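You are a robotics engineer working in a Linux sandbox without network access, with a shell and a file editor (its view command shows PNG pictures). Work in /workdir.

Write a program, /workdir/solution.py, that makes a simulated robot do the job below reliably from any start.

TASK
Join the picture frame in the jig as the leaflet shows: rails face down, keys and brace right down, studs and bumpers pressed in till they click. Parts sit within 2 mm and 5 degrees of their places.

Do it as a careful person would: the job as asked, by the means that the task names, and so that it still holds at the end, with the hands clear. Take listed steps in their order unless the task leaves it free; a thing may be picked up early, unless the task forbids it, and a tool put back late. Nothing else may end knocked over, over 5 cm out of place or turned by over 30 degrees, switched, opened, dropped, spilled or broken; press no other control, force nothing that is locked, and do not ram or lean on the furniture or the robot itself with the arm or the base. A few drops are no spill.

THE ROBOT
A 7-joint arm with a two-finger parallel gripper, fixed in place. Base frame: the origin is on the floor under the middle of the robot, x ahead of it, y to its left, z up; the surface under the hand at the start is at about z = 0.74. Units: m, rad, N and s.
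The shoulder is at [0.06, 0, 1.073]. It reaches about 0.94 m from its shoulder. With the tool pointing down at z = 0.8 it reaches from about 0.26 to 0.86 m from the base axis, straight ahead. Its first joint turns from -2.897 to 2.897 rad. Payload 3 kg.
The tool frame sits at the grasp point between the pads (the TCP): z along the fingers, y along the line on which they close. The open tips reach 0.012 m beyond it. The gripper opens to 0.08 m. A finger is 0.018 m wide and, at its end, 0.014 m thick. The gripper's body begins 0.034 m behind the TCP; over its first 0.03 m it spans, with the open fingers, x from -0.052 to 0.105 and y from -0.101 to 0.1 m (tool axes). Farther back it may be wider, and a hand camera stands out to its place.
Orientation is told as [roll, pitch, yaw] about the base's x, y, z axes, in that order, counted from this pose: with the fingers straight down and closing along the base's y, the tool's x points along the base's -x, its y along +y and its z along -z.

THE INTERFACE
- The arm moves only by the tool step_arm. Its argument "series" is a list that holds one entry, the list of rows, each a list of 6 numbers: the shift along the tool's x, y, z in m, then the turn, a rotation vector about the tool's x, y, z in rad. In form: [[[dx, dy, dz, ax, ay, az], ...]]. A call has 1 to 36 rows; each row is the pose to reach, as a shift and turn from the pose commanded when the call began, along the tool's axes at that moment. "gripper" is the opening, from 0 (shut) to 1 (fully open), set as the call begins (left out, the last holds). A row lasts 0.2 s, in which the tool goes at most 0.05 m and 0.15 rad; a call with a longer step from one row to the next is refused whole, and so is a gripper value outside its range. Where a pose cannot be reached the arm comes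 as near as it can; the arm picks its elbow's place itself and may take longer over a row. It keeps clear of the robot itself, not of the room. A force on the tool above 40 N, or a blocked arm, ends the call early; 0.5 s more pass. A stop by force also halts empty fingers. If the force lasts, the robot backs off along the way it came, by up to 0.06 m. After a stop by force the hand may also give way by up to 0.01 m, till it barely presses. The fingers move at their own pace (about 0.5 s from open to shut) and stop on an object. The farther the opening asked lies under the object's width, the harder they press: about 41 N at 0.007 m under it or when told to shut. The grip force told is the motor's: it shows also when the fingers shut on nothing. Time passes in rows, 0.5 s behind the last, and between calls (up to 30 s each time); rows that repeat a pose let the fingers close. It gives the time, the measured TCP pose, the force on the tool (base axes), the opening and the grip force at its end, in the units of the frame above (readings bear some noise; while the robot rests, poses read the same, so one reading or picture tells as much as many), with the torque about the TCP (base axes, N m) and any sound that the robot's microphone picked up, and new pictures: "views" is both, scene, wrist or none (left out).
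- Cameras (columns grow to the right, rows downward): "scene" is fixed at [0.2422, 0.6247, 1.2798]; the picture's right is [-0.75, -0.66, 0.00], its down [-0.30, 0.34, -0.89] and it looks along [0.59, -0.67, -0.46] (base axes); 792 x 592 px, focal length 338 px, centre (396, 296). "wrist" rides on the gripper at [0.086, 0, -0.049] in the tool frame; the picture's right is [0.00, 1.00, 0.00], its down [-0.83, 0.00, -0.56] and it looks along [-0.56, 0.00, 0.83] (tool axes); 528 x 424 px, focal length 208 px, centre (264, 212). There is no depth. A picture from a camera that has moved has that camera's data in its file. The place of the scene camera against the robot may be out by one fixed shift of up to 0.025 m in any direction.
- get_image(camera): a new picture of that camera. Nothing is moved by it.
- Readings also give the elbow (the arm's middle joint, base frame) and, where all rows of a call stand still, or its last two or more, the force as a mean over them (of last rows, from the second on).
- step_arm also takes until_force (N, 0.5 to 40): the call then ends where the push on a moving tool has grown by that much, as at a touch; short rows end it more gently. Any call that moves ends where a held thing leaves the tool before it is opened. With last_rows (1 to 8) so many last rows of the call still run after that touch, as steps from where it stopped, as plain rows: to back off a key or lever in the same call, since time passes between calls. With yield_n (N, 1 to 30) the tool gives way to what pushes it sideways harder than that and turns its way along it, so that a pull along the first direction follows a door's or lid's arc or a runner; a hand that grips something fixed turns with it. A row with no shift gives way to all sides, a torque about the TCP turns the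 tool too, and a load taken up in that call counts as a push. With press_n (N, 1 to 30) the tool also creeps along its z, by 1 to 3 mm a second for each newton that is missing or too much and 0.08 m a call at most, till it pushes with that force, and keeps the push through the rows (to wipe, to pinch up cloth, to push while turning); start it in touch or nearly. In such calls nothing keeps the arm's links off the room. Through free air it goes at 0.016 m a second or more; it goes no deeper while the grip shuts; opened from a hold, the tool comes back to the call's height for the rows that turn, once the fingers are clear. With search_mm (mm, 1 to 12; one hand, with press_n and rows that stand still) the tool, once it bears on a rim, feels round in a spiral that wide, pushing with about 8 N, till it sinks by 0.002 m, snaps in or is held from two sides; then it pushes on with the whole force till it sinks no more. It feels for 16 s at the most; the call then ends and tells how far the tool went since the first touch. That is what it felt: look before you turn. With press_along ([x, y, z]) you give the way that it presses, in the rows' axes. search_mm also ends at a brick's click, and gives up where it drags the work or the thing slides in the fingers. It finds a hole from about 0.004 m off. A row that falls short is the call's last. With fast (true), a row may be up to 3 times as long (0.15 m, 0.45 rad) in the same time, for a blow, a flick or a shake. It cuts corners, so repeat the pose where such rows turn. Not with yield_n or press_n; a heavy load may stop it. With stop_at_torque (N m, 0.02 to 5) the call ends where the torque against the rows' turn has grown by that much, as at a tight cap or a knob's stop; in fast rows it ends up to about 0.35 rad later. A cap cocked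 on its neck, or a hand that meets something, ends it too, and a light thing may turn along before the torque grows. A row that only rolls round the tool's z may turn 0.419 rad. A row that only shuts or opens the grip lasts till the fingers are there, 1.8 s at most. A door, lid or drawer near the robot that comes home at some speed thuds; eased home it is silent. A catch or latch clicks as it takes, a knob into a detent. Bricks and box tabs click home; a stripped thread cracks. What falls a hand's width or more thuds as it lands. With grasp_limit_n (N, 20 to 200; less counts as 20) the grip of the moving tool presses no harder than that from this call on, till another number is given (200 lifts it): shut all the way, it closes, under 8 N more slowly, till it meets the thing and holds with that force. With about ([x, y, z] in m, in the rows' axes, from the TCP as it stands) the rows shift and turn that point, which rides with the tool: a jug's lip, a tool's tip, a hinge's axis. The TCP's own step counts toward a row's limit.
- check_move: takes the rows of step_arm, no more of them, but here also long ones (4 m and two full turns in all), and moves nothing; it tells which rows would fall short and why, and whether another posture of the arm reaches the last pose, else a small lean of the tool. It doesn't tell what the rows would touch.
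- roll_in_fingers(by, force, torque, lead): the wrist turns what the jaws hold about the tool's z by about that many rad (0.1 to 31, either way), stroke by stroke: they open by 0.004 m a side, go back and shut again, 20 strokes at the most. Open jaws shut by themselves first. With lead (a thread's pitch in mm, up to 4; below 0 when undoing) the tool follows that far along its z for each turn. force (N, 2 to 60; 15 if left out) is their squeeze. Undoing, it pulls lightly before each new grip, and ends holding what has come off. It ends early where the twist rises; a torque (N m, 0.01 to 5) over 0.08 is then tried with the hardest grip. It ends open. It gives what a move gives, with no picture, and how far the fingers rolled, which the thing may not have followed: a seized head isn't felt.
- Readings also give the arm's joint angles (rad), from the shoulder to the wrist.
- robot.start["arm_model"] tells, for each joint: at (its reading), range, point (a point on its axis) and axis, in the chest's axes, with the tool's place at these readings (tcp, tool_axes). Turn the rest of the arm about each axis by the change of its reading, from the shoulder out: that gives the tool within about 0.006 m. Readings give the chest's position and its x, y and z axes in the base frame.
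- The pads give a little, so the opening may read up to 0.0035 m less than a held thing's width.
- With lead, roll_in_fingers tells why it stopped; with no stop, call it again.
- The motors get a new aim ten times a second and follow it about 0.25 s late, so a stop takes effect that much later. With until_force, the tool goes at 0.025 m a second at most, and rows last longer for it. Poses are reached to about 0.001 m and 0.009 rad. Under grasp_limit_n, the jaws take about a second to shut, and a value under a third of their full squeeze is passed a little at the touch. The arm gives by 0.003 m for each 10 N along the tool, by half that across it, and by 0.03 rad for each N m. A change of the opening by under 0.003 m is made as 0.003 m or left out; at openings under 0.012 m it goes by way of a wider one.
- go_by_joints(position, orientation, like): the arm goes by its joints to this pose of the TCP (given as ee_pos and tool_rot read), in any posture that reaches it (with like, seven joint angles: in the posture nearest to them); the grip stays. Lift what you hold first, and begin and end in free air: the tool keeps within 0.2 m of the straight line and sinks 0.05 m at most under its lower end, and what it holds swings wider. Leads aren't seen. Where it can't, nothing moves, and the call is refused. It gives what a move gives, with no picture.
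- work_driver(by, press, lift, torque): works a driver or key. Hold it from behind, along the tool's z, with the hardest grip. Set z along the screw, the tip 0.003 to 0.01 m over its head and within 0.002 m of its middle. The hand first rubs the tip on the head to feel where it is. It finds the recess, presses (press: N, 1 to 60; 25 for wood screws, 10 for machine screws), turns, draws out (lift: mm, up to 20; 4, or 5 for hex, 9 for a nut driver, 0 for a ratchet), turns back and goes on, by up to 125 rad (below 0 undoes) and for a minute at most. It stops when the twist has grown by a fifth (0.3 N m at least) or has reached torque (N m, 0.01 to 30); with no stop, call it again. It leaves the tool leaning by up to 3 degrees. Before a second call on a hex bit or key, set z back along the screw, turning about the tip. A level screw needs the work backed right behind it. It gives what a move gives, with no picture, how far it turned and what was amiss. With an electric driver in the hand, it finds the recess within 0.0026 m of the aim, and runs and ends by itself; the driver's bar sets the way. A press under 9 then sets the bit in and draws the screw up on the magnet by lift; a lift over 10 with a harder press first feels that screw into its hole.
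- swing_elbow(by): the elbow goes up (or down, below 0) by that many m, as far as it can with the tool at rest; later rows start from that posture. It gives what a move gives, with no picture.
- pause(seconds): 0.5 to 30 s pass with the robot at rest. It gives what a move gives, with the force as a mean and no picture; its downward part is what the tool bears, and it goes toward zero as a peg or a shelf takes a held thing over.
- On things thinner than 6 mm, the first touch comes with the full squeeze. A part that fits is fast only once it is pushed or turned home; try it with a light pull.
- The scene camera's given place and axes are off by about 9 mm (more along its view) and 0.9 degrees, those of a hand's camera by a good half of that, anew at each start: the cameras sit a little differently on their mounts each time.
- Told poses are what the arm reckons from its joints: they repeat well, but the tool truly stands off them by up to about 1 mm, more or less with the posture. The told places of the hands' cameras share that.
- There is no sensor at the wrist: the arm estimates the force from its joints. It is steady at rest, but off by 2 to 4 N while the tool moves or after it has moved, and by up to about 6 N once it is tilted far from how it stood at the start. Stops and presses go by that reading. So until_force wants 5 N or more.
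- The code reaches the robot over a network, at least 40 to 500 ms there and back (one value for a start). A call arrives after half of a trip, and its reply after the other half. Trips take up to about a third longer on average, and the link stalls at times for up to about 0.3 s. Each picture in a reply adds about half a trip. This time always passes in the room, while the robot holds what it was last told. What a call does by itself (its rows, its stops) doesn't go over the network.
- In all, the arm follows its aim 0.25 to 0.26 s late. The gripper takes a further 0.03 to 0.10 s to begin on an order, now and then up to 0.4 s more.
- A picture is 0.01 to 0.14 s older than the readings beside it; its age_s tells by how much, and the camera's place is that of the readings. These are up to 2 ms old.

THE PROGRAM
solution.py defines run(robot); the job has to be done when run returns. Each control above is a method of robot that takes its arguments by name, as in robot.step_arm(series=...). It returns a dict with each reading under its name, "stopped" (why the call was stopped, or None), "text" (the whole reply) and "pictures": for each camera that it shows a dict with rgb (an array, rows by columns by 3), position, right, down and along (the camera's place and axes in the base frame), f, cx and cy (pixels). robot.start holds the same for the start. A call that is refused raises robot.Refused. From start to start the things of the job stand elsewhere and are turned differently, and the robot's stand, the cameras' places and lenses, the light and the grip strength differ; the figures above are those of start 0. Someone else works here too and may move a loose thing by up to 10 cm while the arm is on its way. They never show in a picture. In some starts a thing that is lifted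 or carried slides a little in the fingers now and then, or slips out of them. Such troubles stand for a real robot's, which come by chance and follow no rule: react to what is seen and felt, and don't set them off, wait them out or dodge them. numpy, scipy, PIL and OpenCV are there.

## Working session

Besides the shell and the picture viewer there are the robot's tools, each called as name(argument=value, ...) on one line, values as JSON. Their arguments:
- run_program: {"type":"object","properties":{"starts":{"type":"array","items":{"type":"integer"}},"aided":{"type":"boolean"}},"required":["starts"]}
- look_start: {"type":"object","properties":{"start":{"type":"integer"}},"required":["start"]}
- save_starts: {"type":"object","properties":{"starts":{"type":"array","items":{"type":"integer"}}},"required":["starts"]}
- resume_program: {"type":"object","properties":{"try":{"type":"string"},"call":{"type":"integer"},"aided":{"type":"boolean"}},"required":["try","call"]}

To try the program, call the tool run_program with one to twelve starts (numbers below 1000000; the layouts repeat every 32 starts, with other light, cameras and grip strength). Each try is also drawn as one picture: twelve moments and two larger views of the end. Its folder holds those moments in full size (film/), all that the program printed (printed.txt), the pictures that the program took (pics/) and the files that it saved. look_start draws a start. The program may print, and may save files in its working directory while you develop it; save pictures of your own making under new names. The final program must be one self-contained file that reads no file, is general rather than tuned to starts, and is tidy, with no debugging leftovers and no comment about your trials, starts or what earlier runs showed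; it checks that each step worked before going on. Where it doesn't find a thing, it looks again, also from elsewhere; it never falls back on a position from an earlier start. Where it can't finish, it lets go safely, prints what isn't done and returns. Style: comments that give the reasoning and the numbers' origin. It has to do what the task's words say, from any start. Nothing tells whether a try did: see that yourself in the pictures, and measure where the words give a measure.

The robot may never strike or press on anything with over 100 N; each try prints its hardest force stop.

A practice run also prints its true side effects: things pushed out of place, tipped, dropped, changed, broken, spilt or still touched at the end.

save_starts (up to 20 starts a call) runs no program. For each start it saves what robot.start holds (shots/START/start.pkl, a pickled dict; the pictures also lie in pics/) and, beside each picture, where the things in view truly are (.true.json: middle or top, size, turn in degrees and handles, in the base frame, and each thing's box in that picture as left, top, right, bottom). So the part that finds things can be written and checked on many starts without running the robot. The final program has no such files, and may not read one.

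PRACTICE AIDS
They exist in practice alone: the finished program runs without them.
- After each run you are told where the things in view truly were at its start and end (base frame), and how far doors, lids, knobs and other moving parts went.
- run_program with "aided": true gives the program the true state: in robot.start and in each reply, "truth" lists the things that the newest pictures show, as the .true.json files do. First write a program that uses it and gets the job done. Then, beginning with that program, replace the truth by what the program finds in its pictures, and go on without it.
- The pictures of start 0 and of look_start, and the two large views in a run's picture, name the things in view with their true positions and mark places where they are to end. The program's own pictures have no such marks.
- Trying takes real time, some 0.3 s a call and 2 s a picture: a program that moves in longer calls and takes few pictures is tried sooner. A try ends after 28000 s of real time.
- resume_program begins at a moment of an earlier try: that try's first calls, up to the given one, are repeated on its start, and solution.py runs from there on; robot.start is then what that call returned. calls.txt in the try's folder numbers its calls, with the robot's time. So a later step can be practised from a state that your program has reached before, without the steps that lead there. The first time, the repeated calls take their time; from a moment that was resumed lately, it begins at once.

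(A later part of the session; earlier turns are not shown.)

run_program(starts=[16,17,18,19,22,23,24,25,30,31], aided=true)

```text
start 16: the simulator could not run this start; take another

start 17: the program ran to its end; ended at 661 s after 333 calls; force stops 0; side effects: none; picture: runs/016_start17/film.png
truly, at the start (base frame, m): bottom rail middle [0.18, 0.846, 0.759], turned 45.0 degrees; plain rail middle [0.233, 0.793, 0.759], turned 45.0 degrees; short rail middle [0.314, 0.768, 0.759], turned 45.0 degrees; short rail middle [0.636, 0.46, 0.759], turned 45.0 degrees; dovetail key middle [0.654, 0.209, 0.768], turned -45.0 degrees; dovetail key middle [0.689, 0.244, 0.768], turned -45.0 degrees; dovetail key middle [0.725, 0.279, 0.768], turned -45.0 degrees; dovetail key middle [0.76, 0.315, 0.768], turned -45.0 degrees; pine brace middle [0.732, 0.424, 0.756], turned -57.0 degrees; hanging stud middle [0.516, 0.306, 0.757], turned -111.0 degrees; hanging stud middle [0.596, 0.318, 0.757], turned -21.0 degrees; corner jig middle [0.449, 0.548, 0.759], turned -45.0 degrees; green work board middle [0.463, 0.562, 0.751], turned -45.0 degrees
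truly, at the end (base frame, m): bottom rail middle [0.401, 0.501, 0.771], turned -45.0 degrees; plain rail middle [0.499, 0.598, 0.771], turned 135.0 degrees; short rail middle [0.38, 0.62, 0.771], turned -135.0 degrees; short rail middle [0.52, 0.479, 0.771], turned 45.0 degrees; dovetail key middle [0.331, 0.571, 0.775], turned -88.0 degrees; dovetail key middle [0.429, 0.668, 0.775], turned -1.0 degrees; dovetail key middle [0.471, 0.431, 0.775], turned -2.0 degrees; dovetail key middle [0.569, 0.528, 0.775], turned -90.0 degrees; pine brace middle [0.45, 0.55, 0.775], turned -45.0 degrees; hanging stud middle [0.378, 0.622, 0.786], turned 155.0 degrees; rubber bumper middle [0.443, 0.456, 0.784], turned 121.0 degrees; hanging stud middle [0.522, 0.477, 0.786], turned -20.0 degrees; rubber bumper middle [0.355, 0.543, 0.784], turned 127.0 degrees; corner jig middle [0.45, 0.549, 0.759], turned -45.0 degrees; green work board middle [0.463, 0.562, 0.751], turned -45.0 degrees; joining leaflet middle [0.654, 0.753, 0.873], turned -45.0 degrees
Trying again: what looked like a key is a stud.
Trying again: the brace does not sit right.
Trying again: the brace does not sit right.

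start 18: the program ran to its end; ended at 674 s after 338 calls; force stops 0; side effects: none; picture: runs/016_start18/film.png
truly, at the start (base frame, m): bottom rail middle [0.693, 0.273, 0.759], turned -9.0 degrees; plain rail middle [0.675, 0.196, 0.759], turned 0.0 degrees; short rail middle [0.715, 0.121, 0.759], turned 0.0 degrees; short rail middle [0.725, -0.324, 0.759], turned 0.0 degrees; dovetail key middle [0.56, -0.515, 0.768], turned -90.0 degrees; dovetail key middle [0.61, -0.515, 0.768], turned -90.0 degrees; dovetail key middle [0.66, -0.515, 0.768], turned -90.0 degrees; dovetail key middle [0.71, -0.515, 0.768], turned -90.0 degrees; pine brace middle [0.725, -0.415, 0.756], turned -90.0 degrees; hanging stud middle [0.489, -0.29, 0.748], turned 152.0 degrees; rubber bumper middle [0.482, 0.08, 0.75], turned 72.0 degrees; hanging stud middle [0.585, -0.423, 0.757], turned 42.0 degrees; rubber bumper middle [0.569, 0.055, 0.759], turned -120.0 degrees
truly, at the end (base frame, m): bottom rail middle [0.587, -0.131, 0.771], turned -90.0 degrees; plain rail middle [0.725, -0.13, 0.771], turned 90.0 degrees; short rail middle [0.656, -0.031, 0.771], turned -180.0 degrees; short rail middle [0.656, -0.23, 0.771], turned 0.0 degrees; dovetail key middle [0.587, -0.23, 0.775], turned -44.0 degrees; dovetail key middle [0.587, -0.031, 0.775], turned -135.0 degrees; dovetail key middle [0.725, -0.031, 0.775], turned -43.0 degrees; dovetail key middle [0.725, -0.229, 0.775], turned 45.0 degrees; pine brace middle [0.656, -0.13, 0.775], turned -90.0 degrees; hanging stud middle [0.656, -0.029, 0.786], turned 51.0 degrees; rubber bumper middle [0.585, -0.193, 0.784], turned 42.0 degrees; hanging stud middle [0.656, -0.232, 0.786], turned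 -83.0 degrees; rubber bumper middle [0.585, -0.069, 0.784], turned -15.0 degrees; corner jig middle [0.655, -0.13, 0.759], turned -90.0 degrees; green work board middle [0.675, -0.13, 0.751], turned -90.0 degrees; joining leaflet middle [0.945, -0.13, 0.873], turned -90.0 degrees
Trying again: the plain rail is not where it was.
Trying again: the part slipped out of the fingers.
Trying again: the part slipped out of the fingers.

start 19: the program ran to its end; ended at 698 s after 306 calls; force stops 0; side effects: none; picture: runs/016_start19/film.png
truly, at the start (base frame, m): bottom rail middle [0.675, 0.471, 0.759], turned 0.0 degrees; plain rail middle [0.675, 0.396, 0.759], turned 0.0 degrees; short rail middle [0.715, 0.321, 0.759], turned 0.0 degrees; short rail middle [0.725, -0.124, 0.759], turned 0.0 degrees; dovetail key middle [0.56, -0.315, 0.768], turned -90.0 degrees; dovetail key middle [0.61, -0.315, 0.768], turned -90.0 degrees; dovetail key middle [0.66, -0.315, 0.768], turned -90.0 degrees; dovetail key middle [0.71, -0.315, 0.768], turned -90.0 degrees; pine brace middle [0.756, -0.213, 0.756], turned 134.0 degrees; hanging stud middle [0.529, -0.142, 0.757], turned -10.0 degrees; rubber bumper middle [0.506, 0.3, 0.75], turned 99.0 degrees; hanging stud middle [0.569, -0.229, 0.757], turned -148.0 degrees; rubber bumper middle [0.485, 0.253, 0.75], turned -52.0 degrees; corner jig middle [0.655, 0.07, 0.759], turned -90.0 degrees; green work board middle [0.675, 0.07, 0.751], turned -90.0 degrees
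truly, at the end (base frame, m): bottom rail middle [0.587, 0.07, 0.771], turned -90.0 degrees; plain rail middle [0.725, 0.07, 0.771], turned 90.0 degrees; short rail middle [0.656, 0.169, 0.771], turned -180.0 degrees; short rail middle [0.656, -0.029, 0.771], turned 0.0 degrees; dovetail key middle [0.587, -0.029, 0.775], turned -45.0 degrees; dovetail key middle [0.587, 0.169, 0.775], turned -134.0 degrees; dovetail key middle [0.725, 0.169, 0.775], turned -45.0 degrees; dovetail key middle [0.725, -0.029, 0.775], turned -135.0 degrees; pine brace middle [0.656, 0.07, 0.775], turned 90.0 degrees; hanging stud middle [0.656, 0.172, 0.786], turned -22.0 degrees; rubber bumper middle [0.585, 0.008, 0.784], turned 70.0 degrees; hanging stud middle [0.656, -0.032, 0.786], turned -47.0 degrees; rubber bumper middle [0.585, 0.132, 0.784], turned -67.0 degrees; corner jig middle [0.655, 0.07, 0.759], turned -90.0 degrees; green work board middle [0.675, 0.07, 0.751], turned -90.0 degrees; joining leaflet middle [0.945, 0.07, 0.873], turned -90.0 degrees
Trying again: the key is not where it was.

start 22: the program ran to its end; ended at 712 s after 306 calls; force stops 0; side effects: none; picture: runs/016_start22/film.png
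truly, at the start (base frame, m): bottom rail middle [0.675, 0.321, 0.759], turned 0.0 degrees; plain rail middle [0.675, 0.246, 0.759], turned 0.0 degrees; short rail middle [0.715, 0.171, 0.759], turned 0.0 degrees; short rail middle [0.725, -0.274, 0.759], turned 0.0 degrees; dovetail key middle [0.56, -0.465, 0.768], turned -90.0 degrees; dovetail key middle [0.61, -0.465, 0.768], turned -90.0 degrees; dovetail key middle [0.66, -0.465, 0.768], turned -90.0 degrees; pine brace middle [0.725, -0.365, 0.756], turned -90.0 degrees; hanging stud middle [0.486, -0.305, 0.748], turned -149.0 degrees; rubber bumper middle [0.538, 0.094, 0.759], turned 5.0 degrees; hanging stud middle [0.522, -0.448, 0.757], turned 65.0 degrees; rubber bumper middle [0.502, 0.037, 0.75], turned -106.0 degrees; corner jig middle [0.655, -0.08, 0.759], turned -90.0 degrees; green work board middle [0.675, -0.08, 0.751], turned -90.0 degrees
truly, at the end (base frame, m): bottom rail middle [0.587, -0.081, 0.771], turned -90.0 degrees; plain rail middle [0.725, -0.08, 0.771], turned 90.0 degrees; short rail middle [0.656, 0.019, 0.771], turned 180.0 degrees; short rail middle [0.656, -0.18, 0.772], turned 0.0 degrees; dovetail key middle [0.587, 0.019, 0.775], turned -134.0 degrees; dovetail key middle [0.587, -0.18, 0.775], turned -44.0 degrees; dovetail key middle [0.725, 0.019, 0.775], turned -45.0 degrees; dovetail key middle [0.725, -0.18, 0.775], turned 45.0 degrees; pine brace middle [0.656, -0.081, 0.775], turned -90.0 degrees; hanging stud middle [0.656, 0.021, 0.786], turned 71.0 degrees; rubber bumper middle [0.585, -0.143, 0.784], turned -24.0 degrees; hanging stud middle [0.656, -0.182, 0.786], turned -111.0 degrees; rubber bumper middle [0.585, -0.019, 0.784], turned -105.0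 degrees; corner jig middle [0.656, -0.08, 0.759], turned -90.0 degrees; green work board middle [0.675, -0.08, 0.751], turned -90.0 degrees; joining leaflet middle [0.945, -0.08, 0.873], turned -90.0 degrees

start 23: the program ran to its end; ended at 713 s after 305 calls; force stops 0; side effects: none; picture: runs/016_start23/film.png
truly, at the start (base frame, m): bottom rail middle [0.652, 0.41, 0.759], turned -14.0 degrees; plain rail middle [0.649, 0.295, 0.759], turned -10.0 degrees; short rail middle [0.715, 0.221, 0.759], turned 0.0 degrees; short rail middle [0.73, -0.234, 0.759], turned -9.0 degrees; dovetail key middle [0.56, -0.415, 0.768], turned -90.0 degrees; dovetail key middle [0.61, -0.415, 0.768], turned -90.0 degrees; dovetail key middle [0.66, -0.415, 0.768], turned -90.0 degrees; dovetail key middle [0.71, -0.415, 0.768], turned -90.0 degrees; pine brace middle [0.725, -0.315, 0.756], turned -90.0 degrees; hanging stud middle [0.493, -0.251, 0.748], turned -171.0 degrees; rubber bumper middle [0.471, 0.251, 0.75], turned -25.0 degrees; hanging stud middle [0.48, -0.385, 0.748], turned 103.0 degrees; rubber bumper middle [0.528, 0.159, 0.759], turned 59.0 degrees; corner jig middle [0.655, -0.03, 0.759], turned -90.0 degrees; green work board middle [0.675, -0.03, 0.751], turned -90.0 degrees
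truly, at the end (base frame, m): bottom rail middle [0.588, -0.03, 0.771], turned -90.0 degrees; plain rail middle [0.725, -0.03, 0.771], turned 90.0 degrees; short rail middle [0.656, 0.069, 0.771], turned 180.0 degrees; short rail middle [0.656, -0.129, 0.771], turned 0.0 degrees; dovetail key middle [0.587, -0.129, 0.775], turned -46.0 degrees; dovetail key middle [0.587, 0.069, 0.775], turned -135.0 degrees; dovetail key middle [0.725, 0.069, 0.775], turned -45.0 degrees; dovetail key middle [0.725, -0.129, 0.775], turned -135.0 degrees; pine brace middle [0.656, -0.03, 0.775], turned -90.0 degrees; hanging stud middle [0.656, 0.072, 0.786], turned 126.0 degrees; rubber bumper middle [0.585, -0.092, 0.784], turned -70.0 degrees; hanging stud middle [0.656, -0.132, 0.786], turned -64.0 degrees; rubber bumper middle [0.585, 0.032, 0.784], turned 45.0 degrees; corner jig middle [0.655, -0.03, 0.759], turned -90.0 degrees; green work board middle [0.675, -0.03, 0.751], turned -90.0 degrees; joining leaflet middle [0.945, -0.03, 0.873], turned -90.0 degrees

start 24: the program ran to its end; ended at 749 s after 314 calls; force stops 0; side effects: none; picture: runs/016_start24/film.png
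truly, at the start (base frame, m): bottom rail middle [0.658, 0.404, 0.759], turned 148.0 degrees; plain rail middle [0.675, 0.296, 0.759], turned 0.0 degrees; short rail middle [0.715, 0.221, 0.759], turned 0.0 degrees; short rail middle [0.725, -0.224, 0.759], turned 0.0 degrees; dovetail key middle [0.56, -0.415, 0.768], turned -90.0 degrees; dovetail key middle [0.61, -0.415, 0.768], turned -90.0 degrees; dovetail key middle [0.66, -0.415, 0.768], turned -90.0 degrees; dovetail key middle [0.71, -0.415, 0.768], turned -90.0 degrees; pine brace middle [0.799, -0.319, 0.756], turned -53.0 degrees; hanging stud middle [0.534, -0.266, 0.757], turned 106.0 degrees; rubber bumper middle [0.537, 0.276, 0.759], turned -165.0 degrees; hanging stud middle [0.572, -0.326, 0.757], turned -56.0 degrees; rubber bumper middle [0.572, 0.136, 0.759], turned 176.0 degrees
truly, at the end (base frame, m): bottom rail middle [0.588, -0.03, 0.771], turned -90.0 degrees; plain rail middle [0.726, -0.031, 0.771], turned 90.0 degrees; short rail middle [0.657, 0.069, 0.771], turned 180.0 degrees; short rail middle [0.657, -0.13, 0.771], turned 0.0 degrees; dovetail key middle [0.588, -0.129, 0.775], turned -45.0 degrees; dovetail key middle [0.588, 0.069, 0.775], turned -133.0 degrees; dovetail key middle [0.726, 0.068, 0.775], turned -45.0 degrees; dovetail key middle [0.726, -0.13, 0.775], turned -135.0 degrees; pine brace middle [0.657, -0.03, 0.775], turned 90.0 degrees; hanging stud middle [0.657, 0.071, 0.786], turned 69.0 degrees; rubber bumper middle [0.586, -0.092, 0.784], turned 104.0 degrees; hanging stud middle [0.657, -0.132, 0.786], turned -65.0 degrees; rubber bumper middle [0.586, 0.032, 0.784], turned 131.0 degrees; corner jig middle [0.656, -0.03, 0.759], turned -90.0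 degrees; green work board middle [0.675, -0.03, 0.751], turned -90.0 degrees; joining leaflet middle [0.945, -0.03, 0.873], turned -90.0 degrees

start 25: the program ran to its end; ended at 665 s after 308 calls; force stops 0; side effects: none; picture: runs/016_start25/film.png
truly, at the start (base frame, m): bottom rail middle [0.675, 0.371, 0.759], turned 0.0 degrees; plain rail middle [0.675, 0.296, 0.759], turned 0.0 degrees; short rail middle [0.715, 0.221, 0.759], turned 0.0 degrees; short rail middle [0.725, -0.224, 0.759], turned 0.0 degrees; dovetail key middle [0.56, -0.415, 0.768], turned -90.0 degrees; dovetail key middle [0.61, -0.415, 0.768], turned -90.0 degrees; dovetail key middle [0.66, -0.415, 0.768], turned -90.0 degrees; dovetail key middle [0.71, -0.415, 0.768], turned -90.0 degrees; pine brace middle [0.725, -0.315, 0.756], turned -90.0 degrees; hanging stud middle [0.527, -0.198, 0.757], turned 179.0 degrees; rubber bumper middle [0.511, 0.262, 0.759], turned -157.0 degrees; hanging stud middle [0.459, -0.29, 0.748], turned 114.0 degrees; rubber bumper middle [0.506, 0.111, 0.75], turned 92.0 degrees; corner jig middle [0.655, -0.03, 0.759], turned -90.0 degrees; green work board middle [0.675, -0.03, 0.751], turned -90.0 degrees
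truly, at the end (base frame, m): bottom rail middle [0.588, -0.03, 0.771], turned -90.0 degrees; plain rail middle [0.725, -0.031, 0.771], turned 90.0 degrees; short rail middle [0.656, 0.069, 0.771], turned 180.0 degrees; short rail middle [0.656, -0.13, 0.772], turned 0.0 degrees; dovetail key middle [0.587, 0.069, 0.775], turned -135.0 degrees; dovetail key middle [0.587, -0.129, 0.775], turned -44.0 degrees; dovetail key middle [0.725, 0.069, 0.775], turned -47.0 degrees; dovetail key middle [0.725, -0.129, 0.775], turned -135.0 degrees; pine brace middle [0.656, -0.031, 0.775], turned -90.0 degrees; hanging stud middle [0.656, 0.072, 0.786], turned 67.0 degrees; rubber bumper middle [0.585, -0.092, 0.784], turned 157.0 degrees; hanging stud middle [0.656, -0.132, 0.786], turned -71.0 degrees; rubber bumper middle [0.585, 0.032, 0.784], turned 77.0 degrees; corner jig middle [0.655, -0.03, 0.759], turned -90.0 degrees; green work board middle [0.675, -0.03, 0.751], turned -90.0 degrees; joining leaflet middle [0.947, -0.054, 0.873], turned -89.0 degrees
Trying again: the plain rail is not where it was.

start 30: the program ran to its end; ended at 651 s after 314 calls; force stops 0; side effects: none; picture: runs/016_start30/film.png
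truly, at the start (base frame, m): bottom rail middle [0.582, 0.404, 0.759], turned -29.0 degrees; plain rail middle [0.625, 0.296, 0.759], turned 0.0 degrees; short rail middle [0.677, 0.199, 0.759], turned 172.0 degrees; short rail middle [0.675, -0.224, 0.759], turned 0.0 degrees; dovetail key middle [0.51, -0.415, 0.768], turned -90.0 degrees; dovetail key middle [0.56, -0.415, 0.768], turned -90.0 degrees; dovetail key middle [0.61, -0.415, 0.768], turned -90.0 degrees; dovetail key middle [0.66, -0.415, 0.768], turned -90.0 degrees; pine brace middle [0.679, -0.332, 0.756], turned 94.0 degrees; hanging stud middle [0.438, -0.196, 0.748], turned 94.0 degrees; rubber bumper middle [0.515, 0.235, 0.764], turned -90.0 degrees; hanging stud middle [0.419, -0.331, 0.748], turned -62.0 degrees; rubber bumper middle [0.428, 0.144, 0.75], turned -48.0 degrees; corner jig middle [0.605, -0.03, 0.759], turned -90.0 degrees
truly, at the end (base frame, m): bottom rail middle [0.538, -0.03, 0.771], turned -90.0 degrees; plain rail middle [0.675, -0.03, 0.771], turned 90.0 degrees; short rail middle [0.607, 0.069, 0.771], turned 180.0 degrees; short rail middle [0.606, -0.129, 0.771], turned 0.0 degrees; dovetail key middle [0.538, -0.129, 0.775], turned -46.0 degrees; dovetail key middle [0.537, 0.069, 0.775], turned -135.0 degrees; dovetail key middle [0.675, 0.069, 0.775], turned -45.0 degrees; dovetail key middle [0.675, -0.129, 0.775], turned -135.0 degrees; pine brace middle [0.607, -0.03, 0.775], turned 90.0 degrees; hanging stud middle [0.607, 0.072, 0.786], turned -23.0 degrees; rubber bumper middle [0.536, -0.092, 0.784], turned -135.0 degrees; hanging stud middle [0.606, -0.132, 0.786], turned -58.0 degrees; rubber bumper middle [0.535, 0.032, 0.784], turned -78.0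 degrees; corner jig middle [0.606, -0.03, 0.759], turned -90.0 degrees; green work board middle [0.625, -0.03, 0.751], turned -90.0 degrees; joining leaflet middle [0.895, -0.03, 0.873], turned -90.0 degrees

start 31: the program ran to its end; ended at 645 s after 313 calls; force stops 0; side effects: none; picture: runs/016_start31/film.png
truly, at the start (base frame, m): bottom rail middle [0.625, 0.571, 0.759], turned 0.0 degrees; plain rail middle [0.625, 0.496, 0.759], turned 0.0 degrees; short rail middle [0.695, 0.419, 0.759], turned 165.0 degrees; short rail middle [0.675, -0.024, 0.759], turned 0.0 degrees; dovetail key middle [0.51, -0.215, 0.768], turned -90.0 degrees; dovetail key middle [0.56, -0.215, 0.768], turned -90.0 degrees; dovetail key middle [0.61, -0.215, 0.768], turned -90.0 degrees; dovetail key middle [0.66, -0.215, 0.768], turned -90.0 degrees; pine brace middle [0.741, -0.164, 0.756], turned 31.0 degrees; hanging stud middle [0.489, -0.016, 0.757], turned 64.0 degrees; rubber bumper middle [0.515, 0.435, 0.764], turned -90.0 degrees; hanging stud middle [0.536, -0.172, 0.757], turned -90.0 degrees; rubber bumper middle [0.514, 0.356, 0.759], turned -19.0 degrees
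truly, at the end (base frame, m): bottom rail middle [0.538, 0.171, 0.771], turned -90.0 degrees; plain rail middle [0.675, 0.17, 0.771], turned 90.0 degrees; short rail middle [0.606, 0.27, 0.771], turned 180.0 degrees; short rail middle [0.606, 0.071, 0.771], turned 0.0 degrees; dovetail key middle [0.538, 0.071, 0.775], turned -46.0 degrees; dovetail key middle [0.537, 0.27, 0.775], turned 45.0 degrees; dovetail key middle [0.675, 0.27, 0.775], turned -45.0 degrees; dovetail key middle [0.675, 0.071, 0.775], turned -135.0 degrees; pine brace middle [0.606, 0.17, 0.775], turned 90.0 degrees; hanging stud middle [0.606, 0.272, 0.786], turned 66.0 degrees; rubber bumper middle [0.535, 0.109, 0.784], turned -121.0 degrees; hanging stud middle [0.606, 0.068, 0.786], turned -56.0 degrees; rubber bumper middle [0.535, 0.233, 0.784], turned 11.0 degrees; corner jig middle [0.606, 0.17, 0.759], turned -90.0 degrees; green work board middle [0.625, 0.17, 0.751], turned -90.0 degrees; joining leaflet middle [0.895, 0.17, 0.873], turned -90.0 degrees
Trying again: the brace does not sit right.
```

```bash
cd /workdir && python summ.py 016; grep -n -A40 "hold brace" runs/016_start17/notes.txt | grep -v "  run\|  fit\|hover" | cut -c1-200 | head -90
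```

```text
016_start16 
016_start17 f[-0.47 0.49 -0.32] r-0 r0 r5 r-0 
   #91 !what looked like a key is a stud
   [#100 key off 0.0 sc 0.25] ke0 ke0 ke0 ke0 br6 (s-2 -0.05 -0.35) P30F [#196 brace off 1.0 sc 0.41] 
   #196 !the brace does not sit right
   [#197 brace off 1.0 sc 0.41] P30F [#203 brace off 0.4 sc 0.41] 
   #203 !the brace does not sit right
   br0 st3 (s-4 -0.2  -1.57) P24T lay st0 P24T 
   #295 bumper 0.24 x-0.0 z-0.0 t0 true x0.5 z-0.2 2/0
   bu-0 P24T [#309 bumper off 2.4 sc 0.93] bu5 (s-2 -1.68 -2.17) P24T end#333
016_start18 f[ 0.99 -0.51 -0.74] r3 
   #35 !the plain rail is not where it was
   r-0 r0 r-0 ke-0 ke0 ke0 
   #165 !the part slipped out of the fingers
   lay 
   #176 !the part slipped out of the fingers
   ke-0 br3 (s-7  0.15 -0.07) lay st-1 P24T lay st1 P24T 
   #299 bumper 0.72 x-0.6 z1.6 t-0 true x-0.0 z0.1 2/0
   bu1 P24T bu-1 P24T end#338
016_start19 f[ 0.8 0.39 -0.7 ] r0 r0 r-0 r0 ke-0 ke-0 
   #137 key 0.84 x-0.0 z0.0 t0 true x20.6 z12.0 0/0
   ke1 
   #149 !the key is not where it was
   [#159 key off 0.0 sc 0.44] ke0 br0 lay st-0 P24T lay st0 P24T bu-0 P24T bu-1 P24T end#306
016_start22 f[-0.03 0.96 0.54] r0 r5 r-0 r-0 ke0 ke0 ke5 (s-2  0.88 -1.99) ke6 (s-2  1.06 -1.9 ) br6 (s-8  0.69 -0.86) lay st-0 P24T lay st3 (s-3 0.86 0.01) P24T bu-0 P24T bu0 P24T end#306
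016_start23 f[ 0.15 0.67 -0.33] r0 r4 r0 r0 ke0 ke1 ke0 ke-0 br-0 lay st-1 P24T lay st-0 P24T 
   #266 bumper 0.29 x0.0 z-0.0 t-0 true x0.0 z0.3 0/0
   bu0 P24T 
   #287 bumper 0.28 x0.0 z-0.0 t0 true x0.6 z-0.1 2/0
   bu0 P24T end#305
016_start24 f[ 0.62 0.02 -1.6 ] r-0 r0 r1 r-0 ke-0 ke0 
   #142 key 0.80 x0.0 z0.0 t-0 true x-1.2 z3.2 0/0
   #143 key 0.81 x0.0 z-0.0 t0 true x-0.8 z3.3 0/0
   ke7 (s-1 -0.12 -2.05) ke-0 P30F 
   #188 brace 0.85 x1.6 z-1.2 t0 true x1.1 z1.3 0/0
   #189 brace 0.87 x-0.0 z-0.0 t0 true x-0.9 z2.5 0/0
   br0 st4 (s-6 -0.36  1.66) P24T lay lay st0 P24T bu-0 P24T bu-0 P24T end#314
016_start25 f[ 0.04 -0.53 -0.71] #16 board [0.68 5.26] 1.00 0.48 0.58 231 r0 
   #36 !the plain rail is not where it was
   r-0 
   #67 short 0.80 x0.0 z3.5 t0 true x0.3 z5.2 0/0
   r-0 r-0 
   #103 key 0.78 x0.1 z2.1 t1 true x1.1 z2.6 0/0
   ke0 ke0 ke-0 ke-0 br6 (s-8 0.38 0.04) lay st4 (s-4 -3.29  2.09) P24T lay st0 P24T 
   #272 bumper 0.52 x-0.0 z1.9 t-0 true x0.2 z2.8 1/0
   bu0 P24T bu0 P24T end#308
016_start30 f[-0.7 -0.43 -1.07] r0 r2 r0 r-0 ke0 ke6 (s-2 -1.1   0.46) ke-0 ke0 br-1 lay st0 P24T lay st5 (s-3  2.44 -1.02) P24T 
   #274 bumper 0.29 x-0.0 z-0.0 t0 true x1.0 z-0.1 2/0
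   bu-1 P24T bu-0 P24T end#314
016_start31 f[-0.26 0.51 -0.26] r1 r-0 r0 r-0 ke0 ke0 ke0 ke0 br6 (s0 -0.1  -0.53) P30F 
   #195 !the brace does not sit right
   [#196 brace off 1.1 sc 0.37] lay st4 (s-4 -1.11 -2.24) P24T lay st-0 P24T bu0 P24T bu0 P24T end#313
437:#175 hold brace direct [-20.    0.    5.5] yaw 0.93 tilt -0.12 open 36 cost 1.34
440-#176 relocate brace [287.93 111.11   7.08] -> brace [288.46 111.44   7.44] 77.97 up 1.000 0.85
441:#176 hold brace direct [-20.    0.    5.5] yaw 0.87 tilt -0.05 open 36 cost 1.34
444-#177 relocate brace [288.46 111.44   7.44] -> brace [288.34 111.34   7.48] 77.97 up 1.000 0.86
445:#177 hold brace direct [-20.    0.    5.5] yaw 0.86 tilt -0.01 open 36 cost 1.34
450-#181 grip 20.80 22 38.60 [-0.45  0.1  -0.43  0.   -0.   -0.01]
452-#182   held [0.85 0.87 0.87] 0
453-#182 in hand brace 0.85 [ 0. -0. -0.] [-0. -0. -0.] [TRUE [ 0.4 -0.7  1. ] tilt 0 vs 0]
455-#183   held [0.84 0.84 0.84] 0
456-#183 in hand brace 0.84 [-0. -0. -0.] [-0. -0.  0.] [TRUE [ 0.6 -0.3  0.6] tilt 0 vs 0]
463-#187 left brace 5.59 [-0.37  0.06] []
465-#188 searched -2.09 [-0.05 -0.35] stopped in row 3: it sank and bears agai
470-#192 touch 8.75
472-#193 pressed 15 8.55 [-2.50 -5.80 16.00] False
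474-#194 pressed 30 8.35 [-6.40 -11.50 29.50] False
477-#196   jig [0. 0.] 0.00 0.00 0
478-#196 SEATED brace [-1.01  0.09 -0.  ] [-0.    0.    0.15] 0.41
479-#196 MISHAP the brace does not sit right
480-#196 checkpoint
482-#197 SEATED brace [-0.96 -0.13 -0.  ] [-0.    0.    0.14] 0.41
485-#199 touch 8.65
--
514:#207 hold brace direct [-0.  -0.   5.5] yaw -9.54 tilt 9.58 open 36 cost 0.87
517-#208 relocate brace [-0.2  -9.36 32.56] -> brace [ 0.81  2.08 39.92] 89.56 up 1.000 0.80
518:#208 hold brace direct [-0.  -0.   5.5] yaw -9.86 tilt -0.08 open 36 cost 0.87
521-#209 relocate brace [ 0.81  2.08 39.92] -> brace [ 0.67  2.45 33.77] 89.52 up 0.993 0.83
522:#209 hold brace direct [ 0.  -0.   5.5] yaw -9.81 tilt -6.55 open 36 cost 0.87
527-#213 grip 21.20 22 37.50 [-0.17  0.75 -0.19 -0.    0.    0.  ]
529-#214   held [0.71 0.83 0.83] 1
530-#214 in hand brace 0.83 [ 0.37 -0.09 -0.29] [ 0.02  0.19 -0.19] [TRUE [ 0.5 -0.2 -0. ] tilt 6 vs 7]
532-#215   held [0.88 0.88 0.88] 0
533-#215 in hand brace 0.88 [-0. -0.  0.] [0. 0. 0.] [TRUE [ 0.4 -0.8  0.6] tilt 1 vs 0]
546-#222 left brace 0.25 [0.57 0.56] []
551-#226 touch 0.04
554-#228   jig [0. 0.] 0.00 0.00 0
555-#228 SEATED brace [ 1.72 -0.38  0.02] [-0.   -0.    0.24] 1.00
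556-#228 checkpoint
557-#228 hold stud indirect [ 7.  -0.   5.7] yaw 28.21 tilt 0.00 open 24.60 cost 1.36
560-#229 relocate stud [ 219.56 -123.08    7.85] -> stud [ 217.65 -123.43    7.78] -63.07 up -0.000 0.74
561-#229 hold stud direct [ 4.59 -0.    7.29] yaw 35.72 tilt -29.79 open 24.60 cost 2.31
```

```bash
cd /workdir && grep -A48 "hold brace" runs/016_start31/notes.txt | tail -50| grep -v "  fit\|hover" | cut -c1-220; for s in 17 22 25 31 19 23; do grep -B12 -m1 "hold brace" runs/016_start$s/notes.txt | grep "  rail"; grep "left brace\|searched" runs/016_start$s/notes.txt | grep -A1 brace | cut -c1-80;  done
```

```text
#173 relocate brace [333.93 136.13   7.31] -> brace [333.75 136.18   7.26] 30.66 up 1.000 0.86
#173 hold brace direct [-0.   0.   5.5] yaw -45.91 tilt -0.05 open 36 cost 2.47
#174   run 1 [334.64 135.8   49.59] -> [334.64 135.8   49.59] [0.70 0.50 1.80] 35.90 {'gripper': 0.45}  []
#175   run 2 [333.74 136.17  34.87] -> [334.03 137.02  35.29] [0.20 0.30 1.10] 35.90 {}  []
#176   run 7 [333.74 136.17  19.76] -> [333.32 136.05  19.99] [1.00 -0.50 1.80] 35.90 {'until_force': 8}  []
#177   run 4 [333.32 136.05  19.99] -> [333.22 135.95  19.99] [0.90 -0.30 1.30] 20.90 {'gripper': 0.0}  []
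#177 grip 20.90 22 37.30 [ 0.56  0.08 -0.23  0.01 -0.01 -0.  ]
#178   run 5 [333.22 135.95  31.99] -> [333.32 136.13  31.59] [0.60 0.70 1.60] 20.90 {}  []
#178   held [0.87 0.9  0.9 ] 0
#178 in hand brace 0.87 [-0. -0.  0.] [-0.  0.  0.] [TRUE [ 0.7 -0.  -0.2] tilt 0 vs 0]
#179   run 13 [ 0.   -0.56 64.73] -> [-0.64 -1.15 65.53] [0.80 -0.10 1.10] 20.90 {}  []
#179   held [0.84 0.84 0.84] 0
#179 in hand brace 0.84 [-0.  0. -0.] [ 0. -0.  0.] [TRUE [ 0.2 -0.3 -0.2] tilt 1 vs 0]
#180   run 1 [-0.05 -0.39 60.23] -> [ 0.25 -0.34 60.53] [0.50 0.70 1.00] 20.90 {}  []
#181   run 3 [-0.05 -0.39 56.73] -> [ 0.45 -0.43 56.52] [0.10 1.50 1.60] 20.90 {}  []
#182   run 3 [-0.05 -0.39 54.23] -> [-0.45 -0.13 54.43] [0.00 0.80 1.50] 20.90 {}  []
#183   run 2 [-0.05 -0.39 54.23] -> [ 0.15 -0.73 54.02] [-0.80 0.20 1.40] 20.90 {}  []
#184   run 2 [-0.05 -0.39 54.23] -> [ 0.15 -0.73 54.03] [0.10 0.40 1.00] 20.90 {}  []
#185   run 2 [-0.05 -0.39 54.23] -> [-0.05 -0.23 53.93] [-0.10 0.50 1.40] 20.90 {}  []
#186   run 8 [-0.05 -0.39 46.73] -> [-0.25  0.27 52.63] [0.20 0.40 1.80] 20.90 {'until_force': 7} stopped in row 7: the force on the tool changed by []
#186 left brace 5.90 [-0.7   0.21] []
#187   run 3 [-0.25  0.27 52.63] -> [-0.15 -0.92 47.14] [0.30 -0.20 1.80] 20.90 {'press_n': 8, 'search_mm': 3} stopped in row 3: it sank and bears again, or is h [('the tool went since the first touch', [-0.0014, 0.0, -0
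#187 searched 0.41 [-0.1  -0.53] stopped in row 3: it sank and bears agai
#188   run 4 [-0.15 -0.92 47.14] -> [-0.15 -0.82 47.14] [1.00 0.00 1.60] 26.80 {'gripper': 0.33625}  []
#189   run 3 [-0.15 -0.82 72.14] -> [-0.23 -1.47 72.04] [0.30 0.30 1.20] 26.80 {}  []
#190   run 1 [ 0.  0. 64.] -> [ 0.05  0.86 64.43] [-0.90 0.00 1.20] 0.00 {'gripper': 0.0}  []
#191   run 15 [ 0.  0. 42.] -> [ 0.05  0.48 53.73] [0.60 1.40 1.20] 0.00 {'until_force': 6} stopped in row 9: the force on the tool changed by []
#191 touch 8.73
#192   run 10 [ 0.05  0.48 53.73] -> [-0.05  0.77 53.63] [-3.70 0.70 15.10] 0.00 {'press_n': 15}  []
#192 pressed 15 8.63 [-3.70 0.70 15.10] False
#193   run 10 [-0.05  0.77 53.63] -> [-0.15  0.97 53.43] [-9.90 -1.20 30.20] 0.00 {'press_n': 30}  []
#193 pressed 30 8.43 [-9.90 -1.20 30.20] False
#194   run 6 [-0.15  0.97 83.43] -> [-0.14  0.65 69.93] [1.30 0.20 1.20] 0.00 {}  []
#195   run 5 [-2.15 80.74 81.67] -> [-1.9  80.22 81.67] [0.00 1.80 1.40] 79.90 {'gripper': 1.0}  []
#195   jig [0. 0.] 0.00 0.00 0
#195 SEATED brace [-1.07  0.2   0.01] [0.   0.   0.09] 0.49
#195 MISHAP the brace does not sit right
#195 checkpoint
#196   run 3 [-2.15 80.74 81.67] -> [-2.5  81.02 81.58] [0.20 1.80 1.20] 79.90 {'gripper': 1.0}  []
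#196 SEATED brace [-0.88 -0.7  -0.  ] [ 0.    0.   -0.13] 0.37
#197   run 3 [ 0.  0. 64.] -> [ 0.45  0.06 64.83] [1.10 0.30 1.60] 0.00 {'gripper': 0.0}  []
#198   run 16 [ 0.  0. 42.] -> [-0.36  0.29 44.93] [0.50 -0.50 1.80] 0.00 {'until_force': 6} stopped in row 16: the force on the tool changed b []
#198 touch -0.07
#199   run 6 [-0.36  0.29 74.93] -> [-0.24 -0.16 74.73] [0.10 0.80 1.60] 0.00 {}  []
#200   run 5 [-2.15 80.74 81.67] -> [-1.91 80.62 81.77] [0.70 0.70 2.50] 80.10 {'gripper': 1.0}  []
#174   rail bottom rail [0.05 0.42] 0.80 1.00 57
#175   rail plain rail [-1.05 -0.76] -1.57 1.00 50
#187 left brace 5.59 [-0.37  0.06] []
#188 searched -2.09 [-0.05 -0.35] stopped in row 3: it sank and bears agai
#222 left brace 0.25 [0.57 0.56] []
#243 searched -4.42 [-0.2  -1.57] stopped in row 3: it sank and bears agai
#174   rail bottom rail [ 0.02 -0.31] 0.15 1.00 57
#175   rail plain rail [ 0.86 -0.02] 0.54 1.00 25
#187 left brace 5.58 [-0.36  0.09] []
#188 searched -8.12 [ 0.69 -0.86] stopped in row 3: it sank and bears agai
#175   rail bottom rail [ 0.36 -0.23] -2.17 1.00 57
#176   rail plain rail [-0.01 -0.19] 1.19 1.00 25
#191 left brace 5.95 [-0.53 -0.48] []
#192 searched -7.85 [0.38 0.04] stopped in row 3: it sank and bears agai
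#170   rail bottom rail [-0.15  0.09] -2.33 1.00 50
#171   rail plain rail [-0.04 -0.25] -0.54 1.00 25
#186 left brace 5.90 [-0.7   0.21] []
#187 searched 0.41 [-0.1  -0.53] stopped in row 3: it sank and bears agai
#173   rail bottom rail [ 0.8  -0.49] 0.09 1.00 55
#174   rail plain rail [ 0.43 -0.48] -2.06 1.00 25
#189 left brace 0.11 [0.15 0.15] []
#170   rail bottom rail [ 0.13 -0.28] -1.23 0.94 50
#171   rail plain rail [-0.07 -0.52] -0.07 1.00 25
#186 left brace -0.33 [-0.16  0.54] []
```

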